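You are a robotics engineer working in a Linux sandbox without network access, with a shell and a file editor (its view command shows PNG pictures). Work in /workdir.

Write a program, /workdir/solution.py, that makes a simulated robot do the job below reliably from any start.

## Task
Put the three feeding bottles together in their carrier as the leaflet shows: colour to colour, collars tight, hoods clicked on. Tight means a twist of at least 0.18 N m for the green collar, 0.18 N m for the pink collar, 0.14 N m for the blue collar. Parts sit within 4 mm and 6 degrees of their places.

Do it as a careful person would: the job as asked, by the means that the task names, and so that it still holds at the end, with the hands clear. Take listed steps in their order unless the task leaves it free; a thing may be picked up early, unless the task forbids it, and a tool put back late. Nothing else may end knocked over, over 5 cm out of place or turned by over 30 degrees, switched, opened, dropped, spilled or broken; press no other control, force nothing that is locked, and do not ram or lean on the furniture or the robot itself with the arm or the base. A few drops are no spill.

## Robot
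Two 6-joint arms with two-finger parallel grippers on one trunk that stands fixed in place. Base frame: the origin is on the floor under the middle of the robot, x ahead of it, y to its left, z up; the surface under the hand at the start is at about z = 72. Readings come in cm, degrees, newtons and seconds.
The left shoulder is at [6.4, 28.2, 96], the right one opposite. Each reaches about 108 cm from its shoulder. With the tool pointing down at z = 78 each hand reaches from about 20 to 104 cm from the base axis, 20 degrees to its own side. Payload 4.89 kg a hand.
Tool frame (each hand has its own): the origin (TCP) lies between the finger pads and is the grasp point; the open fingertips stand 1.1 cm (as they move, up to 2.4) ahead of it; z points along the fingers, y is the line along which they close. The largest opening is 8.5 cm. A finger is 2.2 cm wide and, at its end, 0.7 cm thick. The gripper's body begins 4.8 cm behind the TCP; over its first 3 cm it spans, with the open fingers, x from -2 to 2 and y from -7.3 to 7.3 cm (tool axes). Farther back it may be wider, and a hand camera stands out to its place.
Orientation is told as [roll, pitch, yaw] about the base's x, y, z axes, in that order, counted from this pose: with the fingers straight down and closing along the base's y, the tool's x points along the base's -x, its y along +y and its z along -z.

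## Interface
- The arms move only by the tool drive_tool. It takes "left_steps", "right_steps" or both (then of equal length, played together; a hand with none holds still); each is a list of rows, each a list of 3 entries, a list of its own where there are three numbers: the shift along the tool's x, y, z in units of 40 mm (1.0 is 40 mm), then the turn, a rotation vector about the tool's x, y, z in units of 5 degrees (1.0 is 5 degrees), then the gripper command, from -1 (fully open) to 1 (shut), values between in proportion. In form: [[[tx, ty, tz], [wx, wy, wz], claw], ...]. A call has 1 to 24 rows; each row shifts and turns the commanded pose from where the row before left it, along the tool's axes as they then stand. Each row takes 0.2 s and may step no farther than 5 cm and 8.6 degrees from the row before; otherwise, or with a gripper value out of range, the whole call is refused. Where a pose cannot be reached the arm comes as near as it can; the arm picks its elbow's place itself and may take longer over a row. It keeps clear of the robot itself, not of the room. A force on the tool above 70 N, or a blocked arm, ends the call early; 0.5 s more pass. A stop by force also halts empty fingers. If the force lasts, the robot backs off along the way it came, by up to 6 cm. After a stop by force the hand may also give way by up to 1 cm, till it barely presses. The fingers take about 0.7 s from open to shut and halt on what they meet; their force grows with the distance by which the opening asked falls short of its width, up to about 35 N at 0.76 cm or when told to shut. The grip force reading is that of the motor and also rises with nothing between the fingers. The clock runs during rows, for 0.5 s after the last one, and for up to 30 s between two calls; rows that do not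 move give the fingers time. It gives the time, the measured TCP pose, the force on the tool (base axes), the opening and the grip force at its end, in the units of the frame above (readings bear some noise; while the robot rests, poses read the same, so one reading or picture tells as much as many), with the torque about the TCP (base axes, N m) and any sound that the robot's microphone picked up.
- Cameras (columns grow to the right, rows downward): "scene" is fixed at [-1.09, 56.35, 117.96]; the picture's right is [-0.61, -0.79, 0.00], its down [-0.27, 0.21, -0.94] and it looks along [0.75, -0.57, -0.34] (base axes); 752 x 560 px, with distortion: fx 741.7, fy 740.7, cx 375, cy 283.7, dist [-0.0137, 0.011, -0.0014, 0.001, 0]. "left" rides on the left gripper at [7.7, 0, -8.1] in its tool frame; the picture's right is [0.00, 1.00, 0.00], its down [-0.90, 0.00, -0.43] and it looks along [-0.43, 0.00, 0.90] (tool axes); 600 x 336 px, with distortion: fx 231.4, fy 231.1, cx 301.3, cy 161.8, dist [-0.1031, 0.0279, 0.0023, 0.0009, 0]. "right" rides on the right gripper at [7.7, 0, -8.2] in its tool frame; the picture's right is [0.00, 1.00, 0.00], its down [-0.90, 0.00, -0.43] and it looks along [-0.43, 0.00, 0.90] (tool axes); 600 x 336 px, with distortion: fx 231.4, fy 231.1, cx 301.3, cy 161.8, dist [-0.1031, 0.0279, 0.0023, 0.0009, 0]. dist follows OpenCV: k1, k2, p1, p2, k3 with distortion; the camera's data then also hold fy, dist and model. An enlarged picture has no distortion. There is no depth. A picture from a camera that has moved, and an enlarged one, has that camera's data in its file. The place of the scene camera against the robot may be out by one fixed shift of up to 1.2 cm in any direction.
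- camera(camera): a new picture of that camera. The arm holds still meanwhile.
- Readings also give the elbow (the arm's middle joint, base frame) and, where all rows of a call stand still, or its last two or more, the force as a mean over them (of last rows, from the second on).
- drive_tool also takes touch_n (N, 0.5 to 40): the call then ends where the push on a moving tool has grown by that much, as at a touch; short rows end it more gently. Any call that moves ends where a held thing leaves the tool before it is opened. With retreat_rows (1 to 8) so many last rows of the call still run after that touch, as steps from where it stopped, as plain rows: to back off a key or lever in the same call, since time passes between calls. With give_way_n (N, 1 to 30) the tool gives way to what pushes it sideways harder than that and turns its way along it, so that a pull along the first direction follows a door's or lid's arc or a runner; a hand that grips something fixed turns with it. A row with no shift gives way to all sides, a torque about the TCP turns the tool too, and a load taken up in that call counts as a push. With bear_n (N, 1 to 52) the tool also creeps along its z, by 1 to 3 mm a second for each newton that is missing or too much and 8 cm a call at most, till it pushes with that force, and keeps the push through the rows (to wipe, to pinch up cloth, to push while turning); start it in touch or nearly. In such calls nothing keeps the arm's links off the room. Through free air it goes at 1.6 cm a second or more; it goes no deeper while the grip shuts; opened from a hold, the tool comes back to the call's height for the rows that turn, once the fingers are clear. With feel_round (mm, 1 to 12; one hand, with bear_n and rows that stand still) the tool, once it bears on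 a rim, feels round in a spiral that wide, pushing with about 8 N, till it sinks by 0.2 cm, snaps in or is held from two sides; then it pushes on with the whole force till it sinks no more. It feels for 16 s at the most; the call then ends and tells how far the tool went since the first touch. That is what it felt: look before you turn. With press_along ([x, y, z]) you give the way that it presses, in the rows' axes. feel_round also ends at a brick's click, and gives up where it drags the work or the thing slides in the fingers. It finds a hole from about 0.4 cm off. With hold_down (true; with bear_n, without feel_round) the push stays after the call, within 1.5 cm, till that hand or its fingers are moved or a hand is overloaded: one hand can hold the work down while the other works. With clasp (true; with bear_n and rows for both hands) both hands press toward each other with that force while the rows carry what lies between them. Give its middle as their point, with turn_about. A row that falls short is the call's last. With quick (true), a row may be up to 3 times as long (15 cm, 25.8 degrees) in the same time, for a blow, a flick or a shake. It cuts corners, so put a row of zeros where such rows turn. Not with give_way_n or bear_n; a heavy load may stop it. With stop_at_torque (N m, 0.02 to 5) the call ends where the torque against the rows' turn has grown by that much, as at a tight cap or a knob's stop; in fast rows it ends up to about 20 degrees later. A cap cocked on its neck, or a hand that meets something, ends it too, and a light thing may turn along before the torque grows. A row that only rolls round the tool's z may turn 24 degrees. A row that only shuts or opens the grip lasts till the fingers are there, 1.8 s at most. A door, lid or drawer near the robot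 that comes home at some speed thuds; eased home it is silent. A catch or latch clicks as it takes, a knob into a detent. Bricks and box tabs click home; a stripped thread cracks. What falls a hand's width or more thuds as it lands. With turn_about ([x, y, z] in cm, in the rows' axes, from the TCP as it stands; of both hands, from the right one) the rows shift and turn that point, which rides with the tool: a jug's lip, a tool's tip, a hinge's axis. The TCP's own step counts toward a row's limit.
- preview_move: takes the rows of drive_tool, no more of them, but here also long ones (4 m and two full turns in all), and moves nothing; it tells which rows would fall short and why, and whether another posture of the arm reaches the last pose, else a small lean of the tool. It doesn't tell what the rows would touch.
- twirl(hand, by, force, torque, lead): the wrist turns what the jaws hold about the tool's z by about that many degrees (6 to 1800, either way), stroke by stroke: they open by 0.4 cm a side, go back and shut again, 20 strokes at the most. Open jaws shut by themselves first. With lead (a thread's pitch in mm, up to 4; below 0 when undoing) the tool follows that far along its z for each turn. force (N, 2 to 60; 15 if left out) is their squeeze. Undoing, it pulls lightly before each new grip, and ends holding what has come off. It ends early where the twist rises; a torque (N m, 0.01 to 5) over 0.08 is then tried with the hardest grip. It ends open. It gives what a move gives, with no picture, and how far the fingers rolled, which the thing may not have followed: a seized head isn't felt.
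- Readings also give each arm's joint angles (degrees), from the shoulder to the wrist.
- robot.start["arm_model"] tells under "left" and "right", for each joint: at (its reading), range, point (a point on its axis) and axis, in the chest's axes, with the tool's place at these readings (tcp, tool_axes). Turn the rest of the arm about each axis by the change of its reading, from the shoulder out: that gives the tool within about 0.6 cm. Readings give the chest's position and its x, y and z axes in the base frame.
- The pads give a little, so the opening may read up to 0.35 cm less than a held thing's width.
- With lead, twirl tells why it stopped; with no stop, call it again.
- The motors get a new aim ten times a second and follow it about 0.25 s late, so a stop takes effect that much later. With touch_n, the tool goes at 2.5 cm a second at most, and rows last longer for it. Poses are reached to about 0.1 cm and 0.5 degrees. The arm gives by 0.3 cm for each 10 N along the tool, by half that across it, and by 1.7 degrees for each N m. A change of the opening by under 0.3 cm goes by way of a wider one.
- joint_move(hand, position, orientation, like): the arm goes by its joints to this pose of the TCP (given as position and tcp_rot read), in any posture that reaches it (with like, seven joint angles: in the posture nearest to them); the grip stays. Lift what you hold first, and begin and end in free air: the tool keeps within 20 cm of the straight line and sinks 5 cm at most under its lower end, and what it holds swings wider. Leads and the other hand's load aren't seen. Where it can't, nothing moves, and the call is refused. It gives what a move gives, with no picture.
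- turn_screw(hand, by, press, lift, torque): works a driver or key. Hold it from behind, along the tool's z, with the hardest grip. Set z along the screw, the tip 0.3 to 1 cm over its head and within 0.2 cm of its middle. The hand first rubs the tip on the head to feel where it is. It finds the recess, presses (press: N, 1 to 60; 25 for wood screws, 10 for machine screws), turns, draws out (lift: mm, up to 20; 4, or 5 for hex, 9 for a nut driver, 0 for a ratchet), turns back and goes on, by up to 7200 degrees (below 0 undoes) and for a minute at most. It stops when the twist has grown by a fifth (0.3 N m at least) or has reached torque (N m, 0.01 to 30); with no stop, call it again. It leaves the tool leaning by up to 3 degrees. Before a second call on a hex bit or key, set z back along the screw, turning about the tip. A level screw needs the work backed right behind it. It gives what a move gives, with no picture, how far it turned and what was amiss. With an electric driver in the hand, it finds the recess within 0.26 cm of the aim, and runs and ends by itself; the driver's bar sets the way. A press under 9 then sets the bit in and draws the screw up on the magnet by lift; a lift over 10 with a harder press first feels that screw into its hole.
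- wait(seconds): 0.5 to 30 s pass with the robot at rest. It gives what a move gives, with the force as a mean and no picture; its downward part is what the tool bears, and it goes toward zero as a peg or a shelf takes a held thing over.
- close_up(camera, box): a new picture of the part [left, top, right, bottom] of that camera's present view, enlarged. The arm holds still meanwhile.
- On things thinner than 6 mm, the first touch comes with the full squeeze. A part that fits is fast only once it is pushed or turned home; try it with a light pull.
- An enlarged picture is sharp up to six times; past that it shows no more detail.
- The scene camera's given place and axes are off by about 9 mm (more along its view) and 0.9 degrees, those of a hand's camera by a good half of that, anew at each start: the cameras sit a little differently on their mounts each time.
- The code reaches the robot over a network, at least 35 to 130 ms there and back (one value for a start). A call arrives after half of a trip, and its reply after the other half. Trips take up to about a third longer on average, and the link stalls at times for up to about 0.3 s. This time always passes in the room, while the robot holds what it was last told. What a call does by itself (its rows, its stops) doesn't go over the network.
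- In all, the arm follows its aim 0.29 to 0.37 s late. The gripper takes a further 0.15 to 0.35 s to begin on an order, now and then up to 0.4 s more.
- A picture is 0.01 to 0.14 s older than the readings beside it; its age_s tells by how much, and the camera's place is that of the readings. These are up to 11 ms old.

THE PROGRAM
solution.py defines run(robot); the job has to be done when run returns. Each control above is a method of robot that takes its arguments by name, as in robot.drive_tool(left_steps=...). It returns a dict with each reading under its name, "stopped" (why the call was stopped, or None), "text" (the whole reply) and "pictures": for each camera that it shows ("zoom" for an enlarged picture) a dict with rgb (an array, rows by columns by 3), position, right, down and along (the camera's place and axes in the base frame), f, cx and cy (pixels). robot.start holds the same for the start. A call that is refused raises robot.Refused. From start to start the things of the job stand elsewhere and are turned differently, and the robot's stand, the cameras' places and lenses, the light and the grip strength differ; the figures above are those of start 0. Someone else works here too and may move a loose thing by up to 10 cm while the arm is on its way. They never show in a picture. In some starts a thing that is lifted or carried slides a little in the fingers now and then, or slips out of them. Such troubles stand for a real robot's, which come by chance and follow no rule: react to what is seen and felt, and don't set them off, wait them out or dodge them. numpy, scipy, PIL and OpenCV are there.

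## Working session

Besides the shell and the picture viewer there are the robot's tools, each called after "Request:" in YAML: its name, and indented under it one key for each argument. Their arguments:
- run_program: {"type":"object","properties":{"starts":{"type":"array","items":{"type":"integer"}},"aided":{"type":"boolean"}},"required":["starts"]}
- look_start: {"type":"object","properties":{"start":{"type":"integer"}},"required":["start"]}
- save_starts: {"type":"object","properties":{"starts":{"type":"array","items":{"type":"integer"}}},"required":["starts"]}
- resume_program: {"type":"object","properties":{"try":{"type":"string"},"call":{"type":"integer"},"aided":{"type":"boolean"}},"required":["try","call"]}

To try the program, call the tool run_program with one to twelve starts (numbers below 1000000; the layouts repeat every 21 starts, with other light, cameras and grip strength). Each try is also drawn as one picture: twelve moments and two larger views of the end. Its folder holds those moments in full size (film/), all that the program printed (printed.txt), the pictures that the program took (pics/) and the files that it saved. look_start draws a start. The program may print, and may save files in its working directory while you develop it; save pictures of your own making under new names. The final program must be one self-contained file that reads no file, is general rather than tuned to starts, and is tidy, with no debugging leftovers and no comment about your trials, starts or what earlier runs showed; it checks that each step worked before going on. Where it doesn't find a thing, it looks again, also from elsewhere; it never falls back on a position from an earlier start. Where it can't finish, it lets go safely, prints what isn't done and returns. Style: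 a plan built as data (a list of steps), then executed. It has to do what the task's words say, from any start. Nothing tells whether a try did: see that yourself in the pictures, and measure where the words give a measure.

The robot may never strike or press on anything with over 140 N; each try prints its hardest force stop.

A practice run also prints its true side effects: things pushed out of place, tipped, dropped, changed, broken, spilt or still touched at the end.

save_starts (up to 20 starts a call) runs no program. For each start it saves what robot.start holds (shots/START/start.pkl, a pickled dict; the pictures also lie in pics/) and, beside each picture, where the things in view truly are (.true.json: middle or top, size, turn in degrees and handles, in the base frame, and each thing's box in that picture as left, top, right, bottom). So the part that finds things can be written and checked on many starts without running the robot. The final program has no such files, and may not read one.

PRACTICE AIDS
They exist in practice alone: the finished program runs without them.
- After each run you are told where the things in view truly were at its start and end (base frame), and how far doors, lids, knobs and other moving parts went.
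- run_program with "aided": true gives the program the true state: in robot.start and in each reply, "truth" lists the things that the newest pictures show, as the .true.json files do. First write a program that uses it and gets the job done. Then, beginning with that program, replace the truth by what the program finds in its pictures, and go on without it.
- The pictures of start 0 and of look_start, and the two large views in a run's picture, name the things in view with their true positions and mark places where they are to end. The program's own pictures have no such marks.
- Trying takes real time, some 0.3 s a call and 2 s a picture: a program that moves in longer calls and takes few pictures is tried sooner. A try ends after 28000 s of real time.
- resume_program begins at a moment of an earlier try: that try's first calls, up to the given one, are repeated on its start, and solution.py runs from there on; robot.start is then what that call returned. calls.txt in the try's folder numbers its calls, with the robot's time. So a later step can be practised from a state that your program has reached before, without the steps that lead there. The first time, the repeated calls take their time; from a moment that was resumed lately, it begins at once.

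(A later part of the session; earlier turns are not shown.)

View /workdir/runs/039_start4022/film.png

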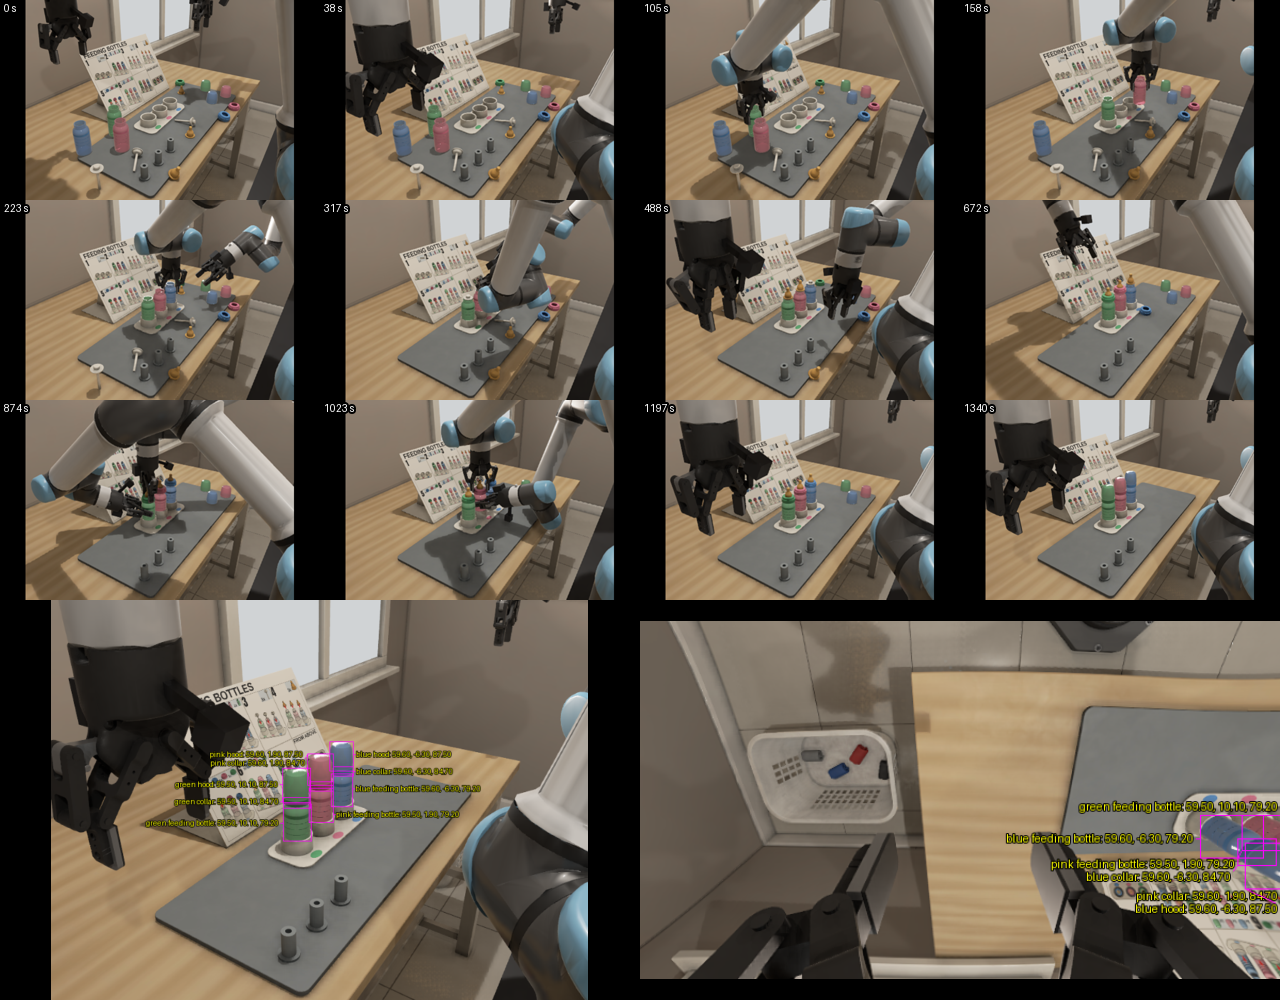

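View /workdir/runs/039_start4024/film.png

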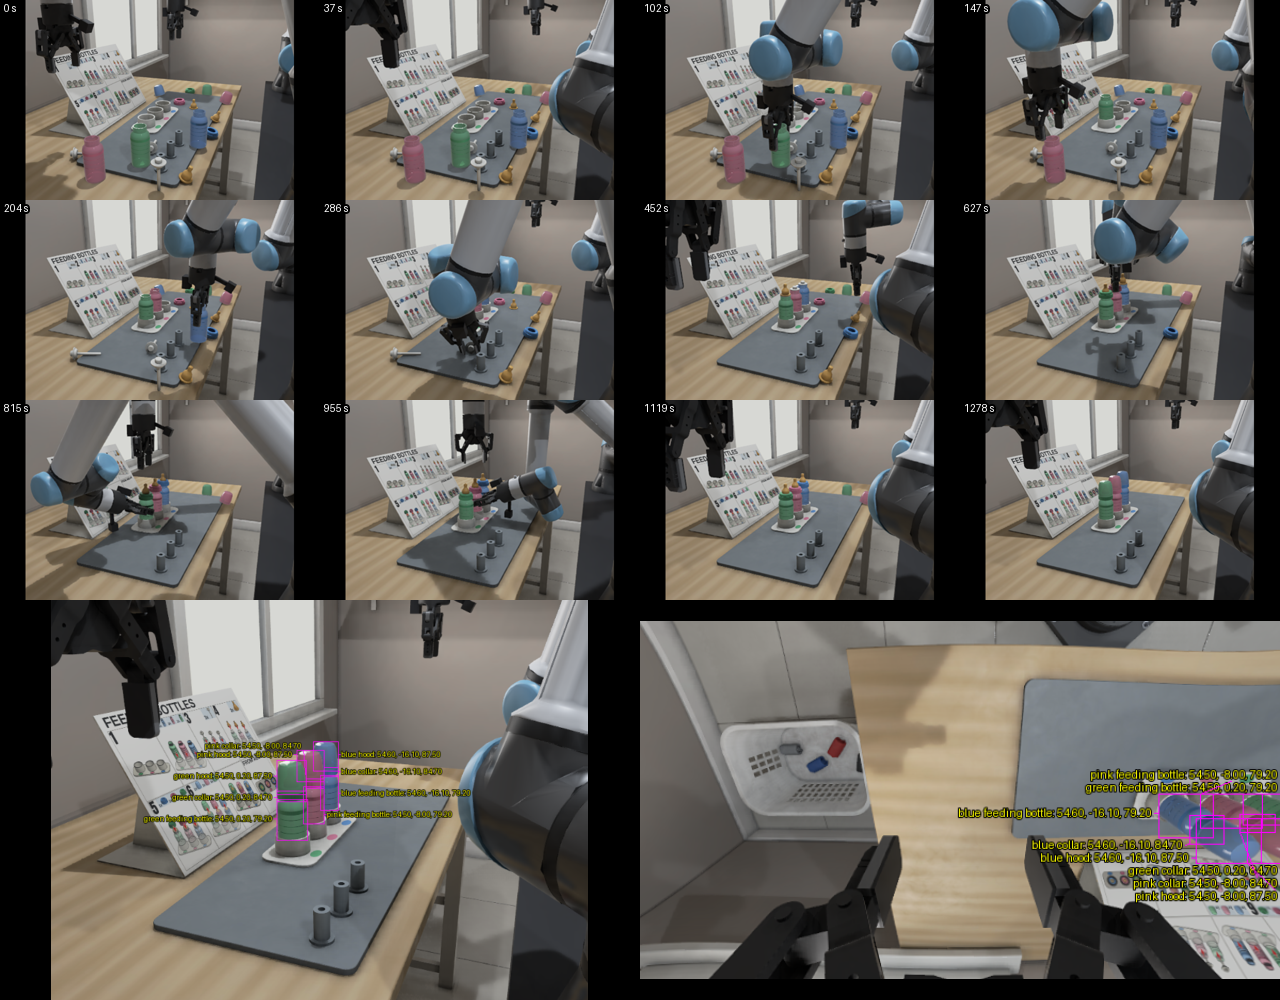

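```bash
cd /workdir; ls runs/039_start4022 runs/039_start4022/film; for s in 4019 4020 4021 4022 4023 4024; do echo == $s; cat runs/039_start$s/printed.txt | tail -n 8; done; head -n 5 runs/039_start4022/calls.txt; df -h /workdir | tail -1
```

```text
runs/039_start4022:
calls.txt
film
film.png
pics
printed.txt
solution.py

runs/039_start4022/film:
00_0s.png
01_38s.png
02_105s.png
03_158s.png
04_223s.png
05_317s.png
06_488s.png
07_672s.png
08_874s.png
09_1023s.png
10_1197s.png
11_1340s.png
== 4019
The green collar is tight at 0.42 N m.
The pink collar is tight at 0.65 N m.
The blue collar is tight at 0.38 N m.
All three bottles are put together.
== 4020
Trying to put the bottle at the pink mark: there is no way to bring the pink bottle to its place.
The green collar is tight at 0.41 N m.
The pink collar is tight at 0.49 N m.
The blue collar is tight at 0.43 N m.
All three bottles are put together.
== 4021
Trying to put the bottle at the pink mark: there is no way to bring the pink bottle to its place.
The green collar is tight at 0.51 N m.
The pink collar is tight at 0.45 N m.
The blue collar is tight at 0.38 N m.
All three bottles are put together.
== 4022
Trying to put the collar at the blue mark: the blue collar has left the fingers.
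The green collar is tight at 0.43 N m.
The pink collar is tight at 0.41 N m.
The blue collar is tight at 0.36 N m.
All three bottles are put together.
== 4023
Trying to put the bottle at the blue mark: there is no way to bring the blue bottle to its place.
The green collar is tight at 0.47 N m.
The pink collar is tight at 0.51 N m.
The blue collar is tight at 0.42 N m.
All three bottles are put together.
== 4024
Trying to put the teat at the pink mark: the amber teat needs another grasp.
The green collar is tight at 0.62 N m.
The pink collar is tight at 0.55 N m.
The blue collar is tight at 0.41 N m.
All three bottles are put together.
1 0.1 s preview_move
2 3.1 s drive_tool
3 3.2 s preview_move
4 5.9 s drive_tool
5 6.0 s camera
/dev/vda        252G  4.4G   77G   6% /
```

```bash
cd /workdir && cp solution.py dev/final_ctx12a.py && cp -r src dev/src_ctx12a
```

```text
(no output)
```

Request:
run_program:
  starts: [4025,4026,4027,4028,4029,4030]
  aided: false

```text
start 4025: the program ran to its end; ended at 1217 s after 800 calls; force stops 0; side effects: none; picture: runs/040_start4025/film.png
truly, at the start (base frame, cm): green feeding bottle middle [41.5, 43.3, 77.6], turned 151.0 degrees; vent tube middle [47.5, 31.9, 74.2], turned 104.0 degrees; teat middle [39.0, 14.8, 75.0], turned -114.0 degrees; pink feeding bottle middle [68.2, 38.1, 78.6], turned -84.0 degrees; vent tube middle [41.7, 3.2, 74.2], turned 0.0 degrees; teat middle [36.8, -13.9, 74.5], turned 11.0 degrees; blue feeding bottle middle [64.3, 21.6, 78.6], turned 37.0 degrees; vent tube middle [55.1, 43.9, 76.3], turned 165.0 degrees; teat middle [48.8, 26.1, 75.0], turned -135.0 degrees; green collar middle [43.5, -6.4, 74.0], turned -27.0 degrees; green hood middle [64.3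, -31.9, 75.5], turned -116.0 degrees; pink collar middle [56.2, -35.8, 73.8], turned 12.0 degrees; pink hood middle [54.9, -22.1, 75.5], turned -135.0 degrees; blue collar middle [44.1, -30.7, 74.0], turned 68.0 degrees; blue hood middle [64.8, -17.1, 75.5], turned -175.0 degrees; bottle carrier middle [58.9, 2.0, 74.9], turned -90.0 degrees
truly, at the end (base frame, cm): green feeding bottle middle [59.5, 10.2, 79.2], turned 136.0 degrees; teat middle [59.5, 2.0, 87.1], turned 123.0 degrees; pink feeding bottle middle [59.5, 2.0, 79.2], turned -129.0 degrees; teat middle [59.6, -6.1, 87.1], turned -1.0 degrees; blue feeding bottle middle [59.5, -6.1, 79.2], turned -2.0 degrees; green collar middle [59.5, 10.2, 84.7], turned -60.0 degrees; green hood middle [59.5, 10.2, 87.5], turned -85.0 degrees; pink collar middle [59.5, 2.0, 84.7], turned 157.0 degrees; pink hood middle [59.5, 2.0, 87.5], turned -105.0 degrees; blue collar middle [59.5, -6.1, 84.7], turned 19.0 degrees; blue hood middle [59.5, -6.1, 87.5], turned -175.0 degrees
The green collar is tight at 0.42 N m.
The pink collar is tight at 0.41 N m.
The blue collar is tight at 0.53 N m.
All three bottles are put together.

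start 4026: the program ran to its end; ended at 1394 s after 879 calls; force stops 0; side effects: none; picture: runs/040_start4026/film.png
truly, at the start (base frame, cm): green feeding bottle middle [53.1, 27.4, 77.6], turned 7.0 degrees; vent tube middle [38.0, 1.4, 76.3], turned 42.0 degrees; teat middle [49.1, -26.0, 75.0], turned 5.0 degrees; pink feeding bottle middle [56.8, 16.8, 78.6], turned -123.0 degrees; vent tube middle [64.3, 26.2, 76.3], turned -105.0 degrees; teat middle [48.8, -17.1, 75.0], turned -77.0 degrees; blue feeding bottle middle [39.8, 27.8, 77.6], turned -60.0 degrees; vent tube middle [41.6, 8.6, 74.2], turned 4.0 degrees; teat middle [44.6, -7.6, 75.0], turned 95.0 degrees; green collar middle [37.9, -25.6, 73.8], turned -161.0 degrees; green hood middle [36.5, -49.8, 75.0], turned 171.0 degrees; pink collar middle [44.6, -39.0, 74.0], turned 68.0 degrees; pink hood middle [52.2, -45.0, 75.5], turned -166.0 degrees; blue collar middle [37.3, -12.1, 73.7], turned 95.0 degrees; blue hood middle [63.6, -48.2, 75.5], turned 113.0 degrees; bottle carrier middle [58.9, -13.0, 74.9], turned -90.0 degrees
truly, at the end (base frame, cm): green feeding bottle middle [59.5, -4.9, 79.2], turned -23.0 degrees; teat middle [59.6, -4.9, 87.1], turned 47.0 degrees; pink feeding bottle middle [59.6, -13.0, 79.2], turned -169.0 degrees; vent tube middle [59.6, -4.9, 81.6], turned -135.0 degrees; teat middle [59.6, -13.0, 87.1], turned -20.0 degrees; blue feeding bottle middle [59.5, -21.2, 79.2], turned -108.0 degrees; vent tube middle [59.5, -21.1, 81.6], turned 50.0 degrees; teat middle [59.5, -21.1, 87.1], turned 71.0 degrees; green collar middle [59.5, -4.9, 84.7], turned -150.0 degrees; green hood middle [59.5, -4.9, 87.5], turned -148.0 degrees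; pink collar middle [59.6, -13.0, 84.7], turned 98.0 degrees; pink hood middle [59.6, -13.0, 87.5], turned -135.0 degrees; blue collar middle [59.5, -21.2, 84.7], turned 21.0 degrees; blue hood middle [59.5, -21.2, 87.5], turned 140.0 degrees
Trying to put the tube at the blue mark: there is no way to bring the white tube to its place.
The green collar is tight at 0.53 N m.
The pink collar is tight at 0.50 N m.
The blue collar is tight at 0.46 N m.
All three bottles are put together.

start 4027: the program ran to its end; ended at 1314 s after 831 calls; force stops 0; side effects: none; picture: runs/040_start4027/film.png
truly, at the start (base frame, cm): green feeding bottle middle [76.2, 27.4, 77.6], turned -43.0 degrees; vent tube middle [47.5, 5.4, 74.2], turned 118.0 degrees; teat middle [54.9, 7.9, 75.0], turned 85.0 degrees; pink feeding bottle middle [54.5, 28.9, 78.6], turned -9.0 degrees; vent tube middle [41.6, 1.2, 76.3], turned 70.0 degrees; teat middle [41.5, 11.7, 74.5], turned -85.0 degrees; blue feeding bottle middle [72.9, -6.5, 78.6], turned -92.0 degrees; vent tube middle [62.3, 16.4, 74.2], turned -65.0 degrees; teat middle [41.4, 19.6, 74.0], turned 67.0 degrees; green collar middle [51.8, -17.0, 74.0], turned -111.0 degrees; green hood middle [58.1, -34.8, 75.5], turned -172.0 degrees; pink collar middle [46.2, -37.7, 74.0], turned -62.0 degrees; pink hood middle [51.6, -3.0, 75.5], turned -9.0 degrees; blue collar middle [70.4, -34.6, 74.0], turned 31.0 degrees; blue hood middle [66.9, -26.8, 75.5], turned -100.0 degrees; grey draining board middle [58.5, -3.0, 74.7], turned -90.0 degrees
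truly, at the end (base frame, cm): green feeding bottle middle [64.6, 5.2, 79.2], turned -58.0 degrees; teat middle [64.4, -2.8, 87.1], turned 52.0 degrees; pink feeding bottle middle [64.5, -2.9, 79.2], turned -56.0 degrees; teat middle [64.5, -11.1, 87.1], turned -118.0 degrees; blue feeding bottle middle [64.4, -11.1, 79.2], turned -47.0 degrees; teat middle [64.5, 5.3, 87.1], turned 51.0 degrees; green collar middle [64.6, 5.2, 84.7], turned -128.0 degrees; green hood middle [64.6, 5.2, 87.5], turned -138.0 degrees; pink collar middle [64.5, -2.9, 84.7], turned -36.0 degrees; pink hood middle [64.5, -2.9, 87.5], turned 16.0 degrees; blue collar middle [64.4, -11.1, 84.7], turned 20.0 degrees; blue hood middle [64.4, -11.1, 87.5], turned -75.0 degrees
The green collar is tight at 0.46 N m.
The pink collar is tight at 0.46 N m.
The blue collar is tight at 0.41 N m.
All three bottles are put together.

start 4028: the program ran to its end; ended at 1371 s after 821 calls; force stops 0; side effects: none; picture: runs/040_start4028/film.png
truly, at the start (base frame, cm): green feeding bottle middle [56.8, 23.4, 78.6], turned -58.0 degrees; vent tube middle [40.6, 24.9, 74.2], turned -76.0 degrees; teat middle [30.6, -18.2, 74.0], turned -17.0 degrees; pink feeding bottle middle [54.0, 42.6, 74.6], turned 179.0 degrees; vent tube middle [31.1, 25.0, 76.3], turned 106.0 degrees; teat middle [32.3, 15.9, 74.6], turned -165.0 degrees; blue feeding bottle middle [38.7, 7.9, 78.6], turned -141.0 degrees; vent tube middle [39.9, -1.2, 74.2], turned 27.0 degrees; teat middle [57.0, -26.3, 75.0], turned -11.0 degrees; green collar middle [41.8, -24.6, 74.0], turned 92.0 degrees; green hood middle [52.8, -41.2, 75.3], turned 120.0 degrees; pink collar middle [41.7, -32.0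, 74.0], turned 163.0 degrees; pink hood middle [41.0, -9.0, 75.5], turned 150.0 degrees; blue collar middle [32.4, -10.1, 73.7], turned 115.0 degrees; blue hood middle [62.4, -35.4, 75.5], turned -78.0 degrees; bottle carrier middle [53.9, -3.0, 74.9], turned -90.0 degrees
truly, at the end (base frame, cm): green feeding bottle middle [54.6, 5.2, 79.2], turned -85.0 degrees; pink feeding bottle middle [54.6, -3.1, 79.2], turned -144.0 degrees; teat middle [54.6, -11.2, 87.1], turned 28.0 degrees; blue feeding bottle middle [54.6, -11.2, 79.2], turned 175.0 degrees; green collar middle [54.6, 5.2, 84.7], turned 33.0 degrees; green hood middle [54.6, 5.2, 87.5], turned 54.0 degrees; pink collar middle [54.6, -3.1, 84.7], turned 129.0 degrees; pink hood middle [54.6, -3.1, 87.5], turned -179.0 degrees; blue collar middle [54.6, -11.2, 84.7], turned 18.0 degrees; blue hood middle [54.6, -11.2, 87.5], turned -46.0 degrees
Trying to put the tube at the blue mark: the white tube needs another grasp.
The green collar is tight at 0.46 N m.
The pink collar is tight at 0.56 N m.
The blue collar is tight at 0.47 N m.
All three bottles are put together.

start 4029: the program ran to its end; ended at 1388 s after 902 calls; force stops 0; side effects: none; picture: runs/040_start4029/film.png
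truly, at the start (base frame, cm): green feeding bottle middle [69.4, 20.2, 78.6], turned -14.0 degrees; vent tube middle [75.4, 36.1, 73.2], turned -125.0 degrees; teat middle [57.6, 42.0, 74.0], turned 56.0 degrees; pink feeding bottle middle [64.2, 37.4, 78.6], turned -90.0 degrees; vent tube middle [43.3, 4.4, 73.7], turned 107.0 degrees; teat middle [42.4, 23.6, 74.7], turned -137.0 degrees; blue feeding bottle middle [54.1, 33.4, 78.6], turned 50.0 degrees; vent tube middle [72.9, 5.0, 73.6], turned 41.0 degrees; teat middle [42.1, -22.9, 74.6], turned -50.0 degrees; green collar middle [53.3, 11.0, 74.0], turned 133.0 degrees; green hood middle [54.1, -4.9, 75.5], turned -3.0 degrees; pink collar middle [41.9, -36.6, 73.5], turned 123.0 degrees; pink hood middle [57.0, -30.1, 75.5], turned -97.0 degrees; blue collar middle [46.3, -7.2, 74.0], turned -46.0 degrees; blue hood middle [70.5, -16.4, 75.5], turned 51.0 degrees; bottle carrier middle [63.9, 2.0, 74.9], turned -90.0 degrees
truly, at the end (base frame, cm): green feeding bottle middle [64.5, 10.1, 79.2], turned -30.0 degrees; teat middle [64.6, 10.1, 87.1], turned -81.0 degrees; pink feeding bottle middle [64.6, 2.0, 79.2], turned -165.0 degrees; teat middle [64.6, -6.2, 87.1], turned -102.0 degrees; blue feeding bottle middle [64.6, -6.1, 79.2], turned 4.0 degrees; green collar middle [64.5, 10.1, 84.7], turned 160.0 degrees; green hood middle [64.5, 10.1, 87.5], turned 27.0 degrees; pink collar middle [64.6, 2.0, 84.7], turned 135.0 degrees; pink hood middle [64.6, 2.0, 87.5], turned -69.0 degrees; blue collar middle [64.6, -6.1, 84.7], turned -101.0 degrees; blue hood middle [64.6, -6.1, 87.5], turned 17.0 degrees
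Trying to clear space: the white tube needs another grasp.
Trying to put the bottle at the pink mark: the pink bottle has left the fingers.
The green collar is tight at 0.43 N m.
The pink collar is tight at 0.43 N m.
The blue collar is tight at 0.36 N m.
All three bottles are put together.

start 4030: the program ran to its end; ended at 1380 s after 927 calls; force stops 0; side effects: none; picture: runs/040_start4030/film.png
truly, at the start (base frame, cm): green feeding bottle middle [48.8, 16.9, 78.6], turned -23.0 degrees; vent tube middle [59.2, 38.2, 74.2], turned 126.0 degrees; teat middle [50.4, 41.7, 75.0], turned -24.0 degrees; pink feeding bottle middle [56.3, 27.2, 78.6], turned -8.0 degrees; vent tube middle [63.9, 45.3, 76.3], turned 78.0 degrees; teat middle [46.0, -20.0, 75.0], turned -112.0 degrees; blue feeding bottle middle [49.4, 28.8, 78.6], turned -180.0 degrees; vent tube middle [66.0, 38.2, 73.6], turned 90.0 degrees; teat middle [61.0, -11.0, 75.0], turned 115.0 degrees; green collar middle [48.2, -9.1, 74.0], turned -160.0 degrees; green hood middle [71.3, -19.7, 75.0], turned -68.0 degrees; pink collar middle [37.3, -22.9, 73.7], turned 127.0 degrees; pink hood middle [51.2, -32.1, 75.1], turned 131.0 degrees; blue collar middle [38.6, -4.0, 74.0], turned 91.0 degrees; blue hood middle [41.1, -32.9, 75.0], turned -97.0 degrees; bottle carrier middle [58.9, 7.0, 74.9], turned -90.0 degrees
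truly, at the end (base frame, cm): green feeding bottle middle [59.3, 15.3, 79.2], turned -45.0 degrees; vent tube middle [59.4, -1.1, 81.6], turned 73.0 degrees; teat middle [59.3, 15.4, 87.1], turned -50.0 degrees; pink feeding bottle middle [59.4, 7.1, 79.2], turned -51.0 degrees; vent tube middle [59.3, 15.3, 81.6], turned 55.0 degrees; teat middle [59.3, 7.1, 87.1], turned -82.0 degrees; blue feeding bottle middle [59.4, -1.1, 79.2], turned 136.0 degrees; teat middle [59.4, -1.1, 87.1], turned 99.0 degrees; green collar middle [59.3, 15.3, 84.7], turned -139.0 degrees; green hood middle [59.3, 15.3, 87.5], turned 8.0 degrees; pink collar middle [59.4, 7.1, 84.7], turned 133.0 degrees; pink hood middle [59.4, 7.1, 87.5], turned 14.0 degrees; blue collar middle [59.4, -1.1, 84.7], turned -6.0 degrees; blue hood middle [59.4, -1.1, 87.5], turned -165.0 degrees
Trying to put the tube at the pink mark: the white tube has left the fingers.
Trying to put the tube at the blue mark: the white tube needs another grasp.
Trying to put the teat at the pink mark: the amber teat has left the fingers.
The green collar is tight at 0.45 N m.
The pink collar is tight at 0.48 N m.
The blue collar is tight at 0.42 N m.
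All three bottles are put together.
```

View /workdir/runs/040_start4029/film.png

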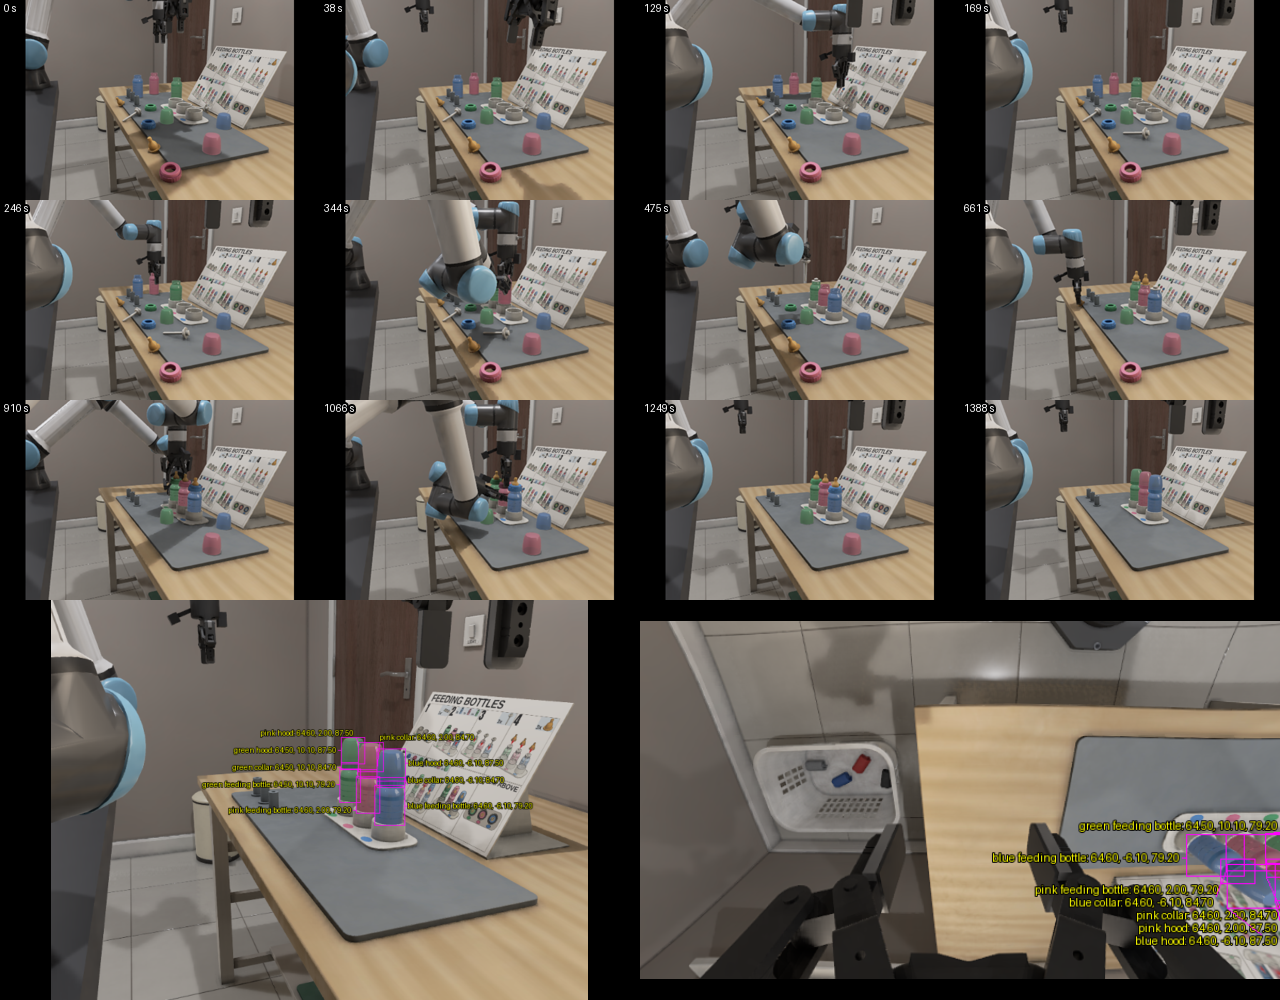

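View /workdir/runs/040_start4030/film.png

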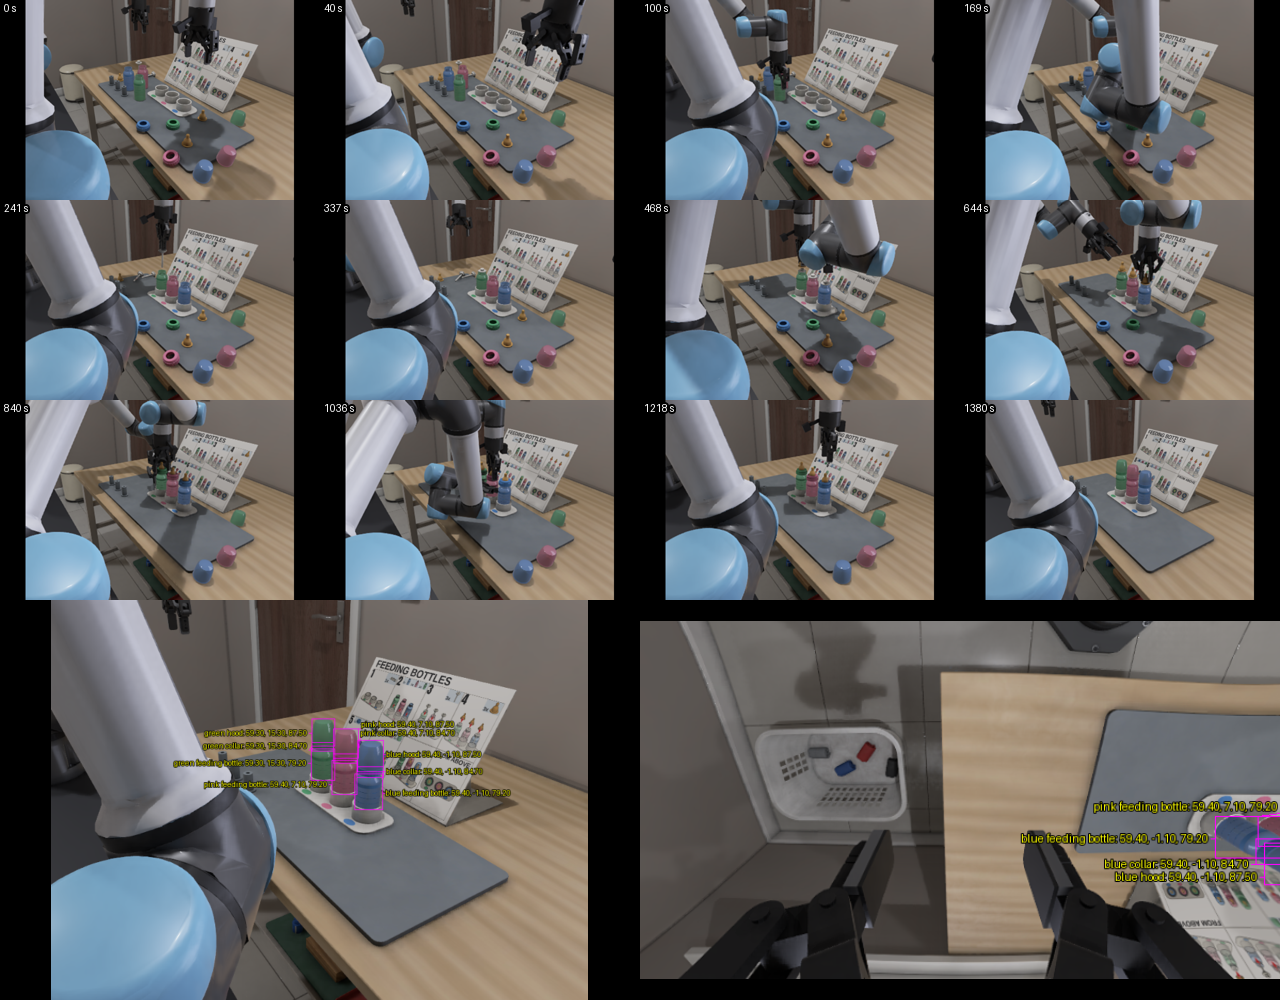

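```bash
cd /workdir
md5sum solution.py runs/040_start4030/solution.py; sed -n 1,330p solution.py
```

```text
c7e62abde23bc84e77eabaac06165652  solution.py
c7e62abde23bc84e77eabaac06165652  runs/040_start4030/solution.py
"""Puts three feeding bottles together in their carrier: bottles, vent tubes, teats, collars, hoods.

Lengths are in cm, in the robot's base frame. Every part is a solid of revolution; it is found by
fitting its outline to the pictures of the hand cameras, which are first calibrated on the carrier.
"""
from collections import Counter
from copy import copy
from dataclasses import dataclass, field, replace
from functools import cache
from itertools import permutations, product

import cv2
import numpy as np
from scipy import ndimage
from scipy.sparse.csgraph import dijkstra
from scipy.spatial.distance import cdist
from scipy.spatial.transform import Rotation

UP = np.array([0.0, 0.0, 1.0])
HANDS = ("left", "right")
COLOURS = ("green", "pink", "blue")


def unit(v):
    v = np.asarray(v, float)
    return v / np.maximum(np.linalg.norm(v, axis=-1, keepdims=True), 1e-9)


def turn(axis, degrees):
    return Rotation.from_rotvec(unit(axis) * np.radians(degrees)).as_matrix()


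def angle_between(a, b):
    return np.degrees(np.arccos(np.clip(unit(a) @ unit(b), -1, 1)))


def turn_onto(a, b):
    """The shortest turn that takes direction a to direction b."""
    axis = np.cross(a, b)
    return turn(axis if np.linalg.norm(axis) > 1e-9 else across(a)[0], angle_between(a, b))


def across(axis):
    """Two unit vectors square to the axis and to each other."""
    first = unit(np.cross(axis, np.eye(3)[np.argmin(np.abs(axis))]))
    return first, np.cross(axis, first)


def heading(degrees):
    return np.array([np.cos(np.radians(degrees)), np.sin(np.radians(degrees)), 0.0])


def bearing(v):
    return np.degrees(np.arctan2(v[1], v[0]))


def apart(a, b):
    return np.linalg.norm(a - b)


class Trouble(Exception):
    """Something did not go as planned. weight is how many of a step's tries that uses up."""
    weight = 1


class Changed(Trouble):
    """The things are not where they were last seen."""


class Lost(Changed):
    """A part is nowhere to be seen."""
    weight = 4


class Blocked(Trouble):
    """There is no room to work at the point."""

    def __init__(self, message, point):
        super().__init__(message)
        self.point = point


@dataclass(eq=False)
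class Pose:
    """A frame: its origin and, as columns, its axes."""
    at: np.ndarray
    axes: np.ndarray

    def place(self, local):
        return self.at + np.asarray(local) @ self.axes.T

    def local(self, points):
        return (points - self.at) @ self.axes

    def shifted(self, shift):
        return Pose(self.at + shift, self.axes)

    def backed(self, distance):
        return self.shifted(-distance * self.axes[:, 2])

    def turned(self, rotation, about):
        return Pose(about + rotation @ (self.at - about), rotation @ self.axes)

    def carried(self, part):
        """Where a part is that is given in this frame."""
        return part.moved(self.axes, self.at)

    def relative(self, part):
        """The part as given in this frame."""
        return part.moved(self.axes.T, -self.at @ self.axes)


# ---------------------------------------------------------------- shapes

class Solid:
    """A solid of revolution, given by its half section (radius, height), drawn anticlockwise."""
    CELL, MARGIN = 0.025, 1.5

    def __init__(self, section, creases=()):
        self.section = np.array(section, float)
        self.creases = creases
        self.radius, self.height = self.section.max(axis=0)
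        self.sides = np.roll(self.section, -1, axis=0) - self.section
        self.normals = unit(self.sides[:, ::-1] * [1, -1])
        size = np.ceil([(self.height + 2 * self.MARGIN) / self.CELL, (self.radius + self.MARGIN) / self.CELL])
        inside = np.zeros(size.astype(int), np.uint8)
        corners = np.round((self.section + [0, self.MARGIN]) / self.CELL * 16).astype(np.int32)
        cv2.fillPoly(inside, [corners], 1, shift=4)
        self.field = self.CELL * (ndimage.distance_transform_edt(1 - inside) - ndimage.distance_transform_edt(inside))
        self.outlines = {}

    def distance(self, r, z):
        """Signed distance from the surface."""
        rows, columns = self.field.shape
        i, j = (z + self.MARGIN) / self.CELL + 0.5, r / self.CELL + 0.5
        i_in, j_in = np.clip(i, 0, rows - 1), np.minimum(j, columns - 1)
        return self.field[i_in.astype(int), j_in.astype(int)] + self.CELL * np.hypot(i - i_in, j - j_in)

    def outline(self, eye_r, eye_z):
        """The edges seen from (eye_r, 0, eye_z): points, tangents, surface normals, and whether
        each lies against the background."""
        step = 0.01 * np.hypot(eye_r, eye_z)
        key = (round(np.degrees(np.arctan2(eye_r, eye_z))), round(np.log(step) * 30))
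        if key not in self.outlines:
            self.outlines[key] = self._trace(np.array([eye_r, 0.0, eye_z]))
        return self.outlines[key]

    def _trace(self, eye, spacing=0.3):
        def lift(rz, t):
            return np.stack(np.broadcast_arrays(rz[..., 0] * np.cos(t), rz[..., 0] * np.sin(t), rz[..., 1]), -1)

        found = []
        for i, (corner, side, normal) in enumerate(zip(self.section, self.sides, self.normals)):
            before = self.normals[i - 1]
            if corner[0] > 0:
                t = np.linspace(0, 2 * np.pi, int(2 * np.pi * corner[0] / spacing) + 4, endpoint=False)
                points = lift(corner, t)
                faces = [np.sum(lift(n, t) * (eye - points), -1) > 0 for n in (before, normal)]
                convex = before[0] * normal[1] - before[1] * normal[0] > 0
                keep = (faces[0] ^ faces[1]) & convex | faces[0] & faces[1] & (i in self.creases)
                tangents = np.stack([-np.sin(t), np.cos(t), 0 * t], -1)
                found.append((points[keep], tangents[keep], lift(unit(before + normal), t)[keep]))
            if normal[0] > 0.05 and eye[0] > 1e-3:
                count = max(1, round(np.linalg.norm(side) / spacing))
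                rz = corner + side * (np.arange(count)[:, None] + 0.5) / count
                cosine = (rz[:, 0] - normal[1] * (eye[2] - rz[:, 1]) / normal[0]) / eye[0]
                rz, t = rz[np.abs(cosine) < 1], np.arccos(cosine[np.abs(cosine) < 1])
                found += [(lift(rz, s), lift(unit(side), s), lift(normal, s)) for s in (t, -t)]
        points, tangents, normals = (np.concatenate(column) for column in zip(*found))
        rays = unit(eye - points)
        normals = unit(np.cross(rays, tangents) * np.sum(np.cross(rays, tangents) * normals, -1, keepdims=True))
        steps = np.arange(0.15, np.hypot(self.height, 2 * self.radius), 0.1)[:, None, None]

        def meets(path):
            return (self.distance(np.hypot(path[..., 0], path[..., 1]), path[..., 2]) < 0).any(axis=0)

        outside = points + 0.06 * normals
        seen = ~meets(outside + steps * rays)
        free = ~meets(outside - (steps - 0.15) * rays)
        return points[seen], tangents[seen], normals[seen], free[seen]


SOLIDS = {
    "bottle": Solid([(0, 0), (2.4, 0), (2.6, 0.2), (2.6, 8.6), (2.3, 9.2), (1.8, 9.7), (1.82, 11.2), (1.47, 11.2),
                     (1.47, 3.3), (0, 3.3)], creases=(6, 7)),
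    "tube": Solid([(0, 0), (0.34, 0), (0.34, 6.8), (1.02, 6.8), (1.3, 7.2), (1.3, 7.5), (1.8, 7.5), (1.8, 7.8),
                   (0.85, 7.8), (0.85, 8.55), (0.7, 8.7), (0, 8.7)], creases=(6, 7, 8, 10)),
    "teat": Solid([(0, 1.2), (0.85, 1.2), (0.85, 0), (1.8, 0), (1.8, 0.3), (1.26, 0.3), (1.26, 1.27), (1.08, 1.92),
                   (0.66, 2.35), (0.5, 2.9), (0.58, 3.5), (0.45, 4.0), (0, 4.0)], creases=(2, 4)),
    "collar": Solid([(1.95, 0), (2.52, 0), (2.52, 1.2), (2.2, 1.2), (2.2, 1.85), (2.08, 2.0), (1.35, 2.0), (1.35, 1.6),
                     (1.9, 1.6)], creases=(0, 6)),
    "hood": Solid([(2.28, 0), (2.54, 0), (2.52, 1.0), (2.3, 3.7), (1.85, 4.75), (1.5, 5.0), (0, 5.0), (0, 4.7),
                   (1.7, 4.6), (2.1, 3.6)]),
    "cup": Solid([(0, 0), (3.13, 0), (3.13, 3.2), (2.88, 3.2), (2.68, 3.0), (2.68, 0.05), (0, 0.05)], creases=(2, 4)),
    "peg": Solid([(0, 0), (1.7, 0), (1.7, 0.4), (1.1, 0.4), (1.1, 4.5), (0.42, 4.5), (0.42, 0.1), (0, 0.1)], creases=(4, 5)),
}

# Weights on log red, green and blue that make a thing of each colour stand out from its surroundings.
TINTS = {"green": (-0.8, 1.3, -0.5), "pink": (0.7, -1.4, 0.7), "blue": (-0.9, 0.0, 0.9), "amber": (0.8, 0.0, -0.8),
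         "slate": (-0.9, 0.0, 0.8), "paper": (-0.7, 0.0, 1.0)}


@dataclass(eq=False)
class Part:
    """A solid with the middle of its foot at foot and its axis pointing from foot to head. The fingers
    may press it narrower along pinch, by the square of that vector's length."""
    kind: str
    colour: str
    foot: np.ndarray
    axis: np.ndarray = field(default_factory=UP.copy)
    score: float = 0.0
    pinch: np.ndarray = field(default_factory=lambda: np.zeros(3))

    @property
    def solid(self):
        return SOLIDS[self.kind]

    @property
    def middle(self):
        return self.at(self.solid.height / 2)

    @property
    def size(self):
        return np.hypot(self.solid.radius, self.solid.height / 2)

    @property
    def tilt(self):
        return angle_between(self.axis, UP)

    @property
    def name(self):
        return f"{self.colour} {self.kind}"

    def at(self, height):
        return self.foot + height * self.axis

    def matches(self, other):
        """Whether the other is this part, near enough in the same pose."""
        return self.name == other.name and apart(self.middle, other.middle) < 1 and angle_between(self.axis, other.axis) < 20

    def moved(self, rotation=np.eye(3), shift=0.0):
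        return replace(self, foot=rotation @ self.foot + shift, axis=rotation @ self.axis)

    def distance(self, points):
        offset = points - self.foot
        z = offset @ self.axis
        return self.solid.distance(np.sqrt(np.maximum(np.einsum("...i,...i", offset, offset) - z * z, 0)), z)

    def outline(self, eye):
        """Edge points seen from eye, their outward normals, and whether each lies against the background."""
        z = (eye - self.foot) @ self.axis
        side = eye - self.at(z)
        r = np.linalg.norm(side)
        towards = side / r if r > 1e-6 else across(self.axis)[0]
        frame = np.array([towards, np.cross(self.axis, towards), self.axis])
        points, _, normals, free = self.solid.outline(r, z)
        return self.foot + points @ frame @ (np.eye(3) - np.outer(self.pinch, self.pinch)), normals @ frame, free

    def hides(self, points, eye):
        """Which of the points this part hides from eye."""
        rays = unit(eye - points)
        along = np.sum((self.middle - points) * rays, -1)
        size = self.size
        near = (np.linalg.norm(points + along[:, None] * rays - self.middle, axis=-1) < size) & (along > -size)
        hidden = np.zeros(len(points), bool)
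        if near.any():
            steps = np.maximum(along[near] + np.arange(-size, size, 0.2)[:, None], 0.3)
            hidden[near] = (self.distance(points[near] + steps[..., None] * rays[near]) < 0.05).any(axis=0)
        return hidden

    def surface(self, spacing=0.6):
        """Points spread over the outside."""
        first, second = across(self.axis)
        rings = []
        for corner, side in zip(self.solid.section, self.solid.sides):
            for r, z in corner + side * np.arange(0, 1, spacing / np.linalg.norm(side))[:, None]:
                t = np.linspace(0, 2 * np.pi, int(2 * np.pi * r / spacing) + 1, endpoint=False)[:, None]
                rings.append(self.at(z) + r * (np.cos(t) * first + np.sin(t) * second))
        return np.concatenate(rings)


@dataclass
class Dot:
    """One of the oval colour marks on the carrier."""
    colour: str
    foot: np.ndarray
    frame: np.ndarray
    kind = "dot"
    HALF_AXES = np.array([0.93, 1.5, 0.0])

    def outline(self, eye):
        circle = np.array([heading(degrees) for degrees in range(0, 360, 8)])
        points = self.foot + circle * self.HALF_AXES @ self.frame.T
        outward = circle * self.HALF_AXES[[1, 0, 2]] @ self.frame.T
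        normals = np.cross(np.cross(UP, outward), eye - points)
        return points, unit(normals), np.ones(len(points), bool)


@dataclass(eq=False)
class Slab:
    """A box that lies below its face; the face's middle and normal are the origin and z of pose."""
    kind: str
    colour: str
    pose: Pose
    extent: np.ndarray

    @property
    def middle(self):
        return self.pose.place([0, 0, -self.extent[2] / 2])

    @property
    def size(self):
        return np.linalg.norm(self.extent) / 2

    def distance(self, points):
        excess = np.abs((points - self.middle) @ self.pose.axes) - self.extent / 2
        return np.linalg.norm(np.maximum(excess, 0), axis=-1) + np.minimum(excess.max(axis=-1), 0)

    def surface(self):
        """Points spread over the face and the back."""
        shares = np.linspace(-0.5, 0.5, 25)
        return self.pose.place(np.array(list(product(shares, shares, (0, -1)))) * self.extent)

    def outline(self, eye, spacing=1.0):
        points, tangents = [], []
        for out, sign in product((0, 1), (1, -1)):
            outward, along = sign * np.eye(3)[out], np.eye(3)[1 - out]
            flank_seen = self.pose.local(eye) @ outward > self.extent[out] / 2
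            for t in np.arange(2 - self.extent[1 - out] / 2, self.extent[1 - out] / 2 - 2, spacing):
                points.append((outward / 2 - UP * flank_seen) * self.extent + t * along)
```

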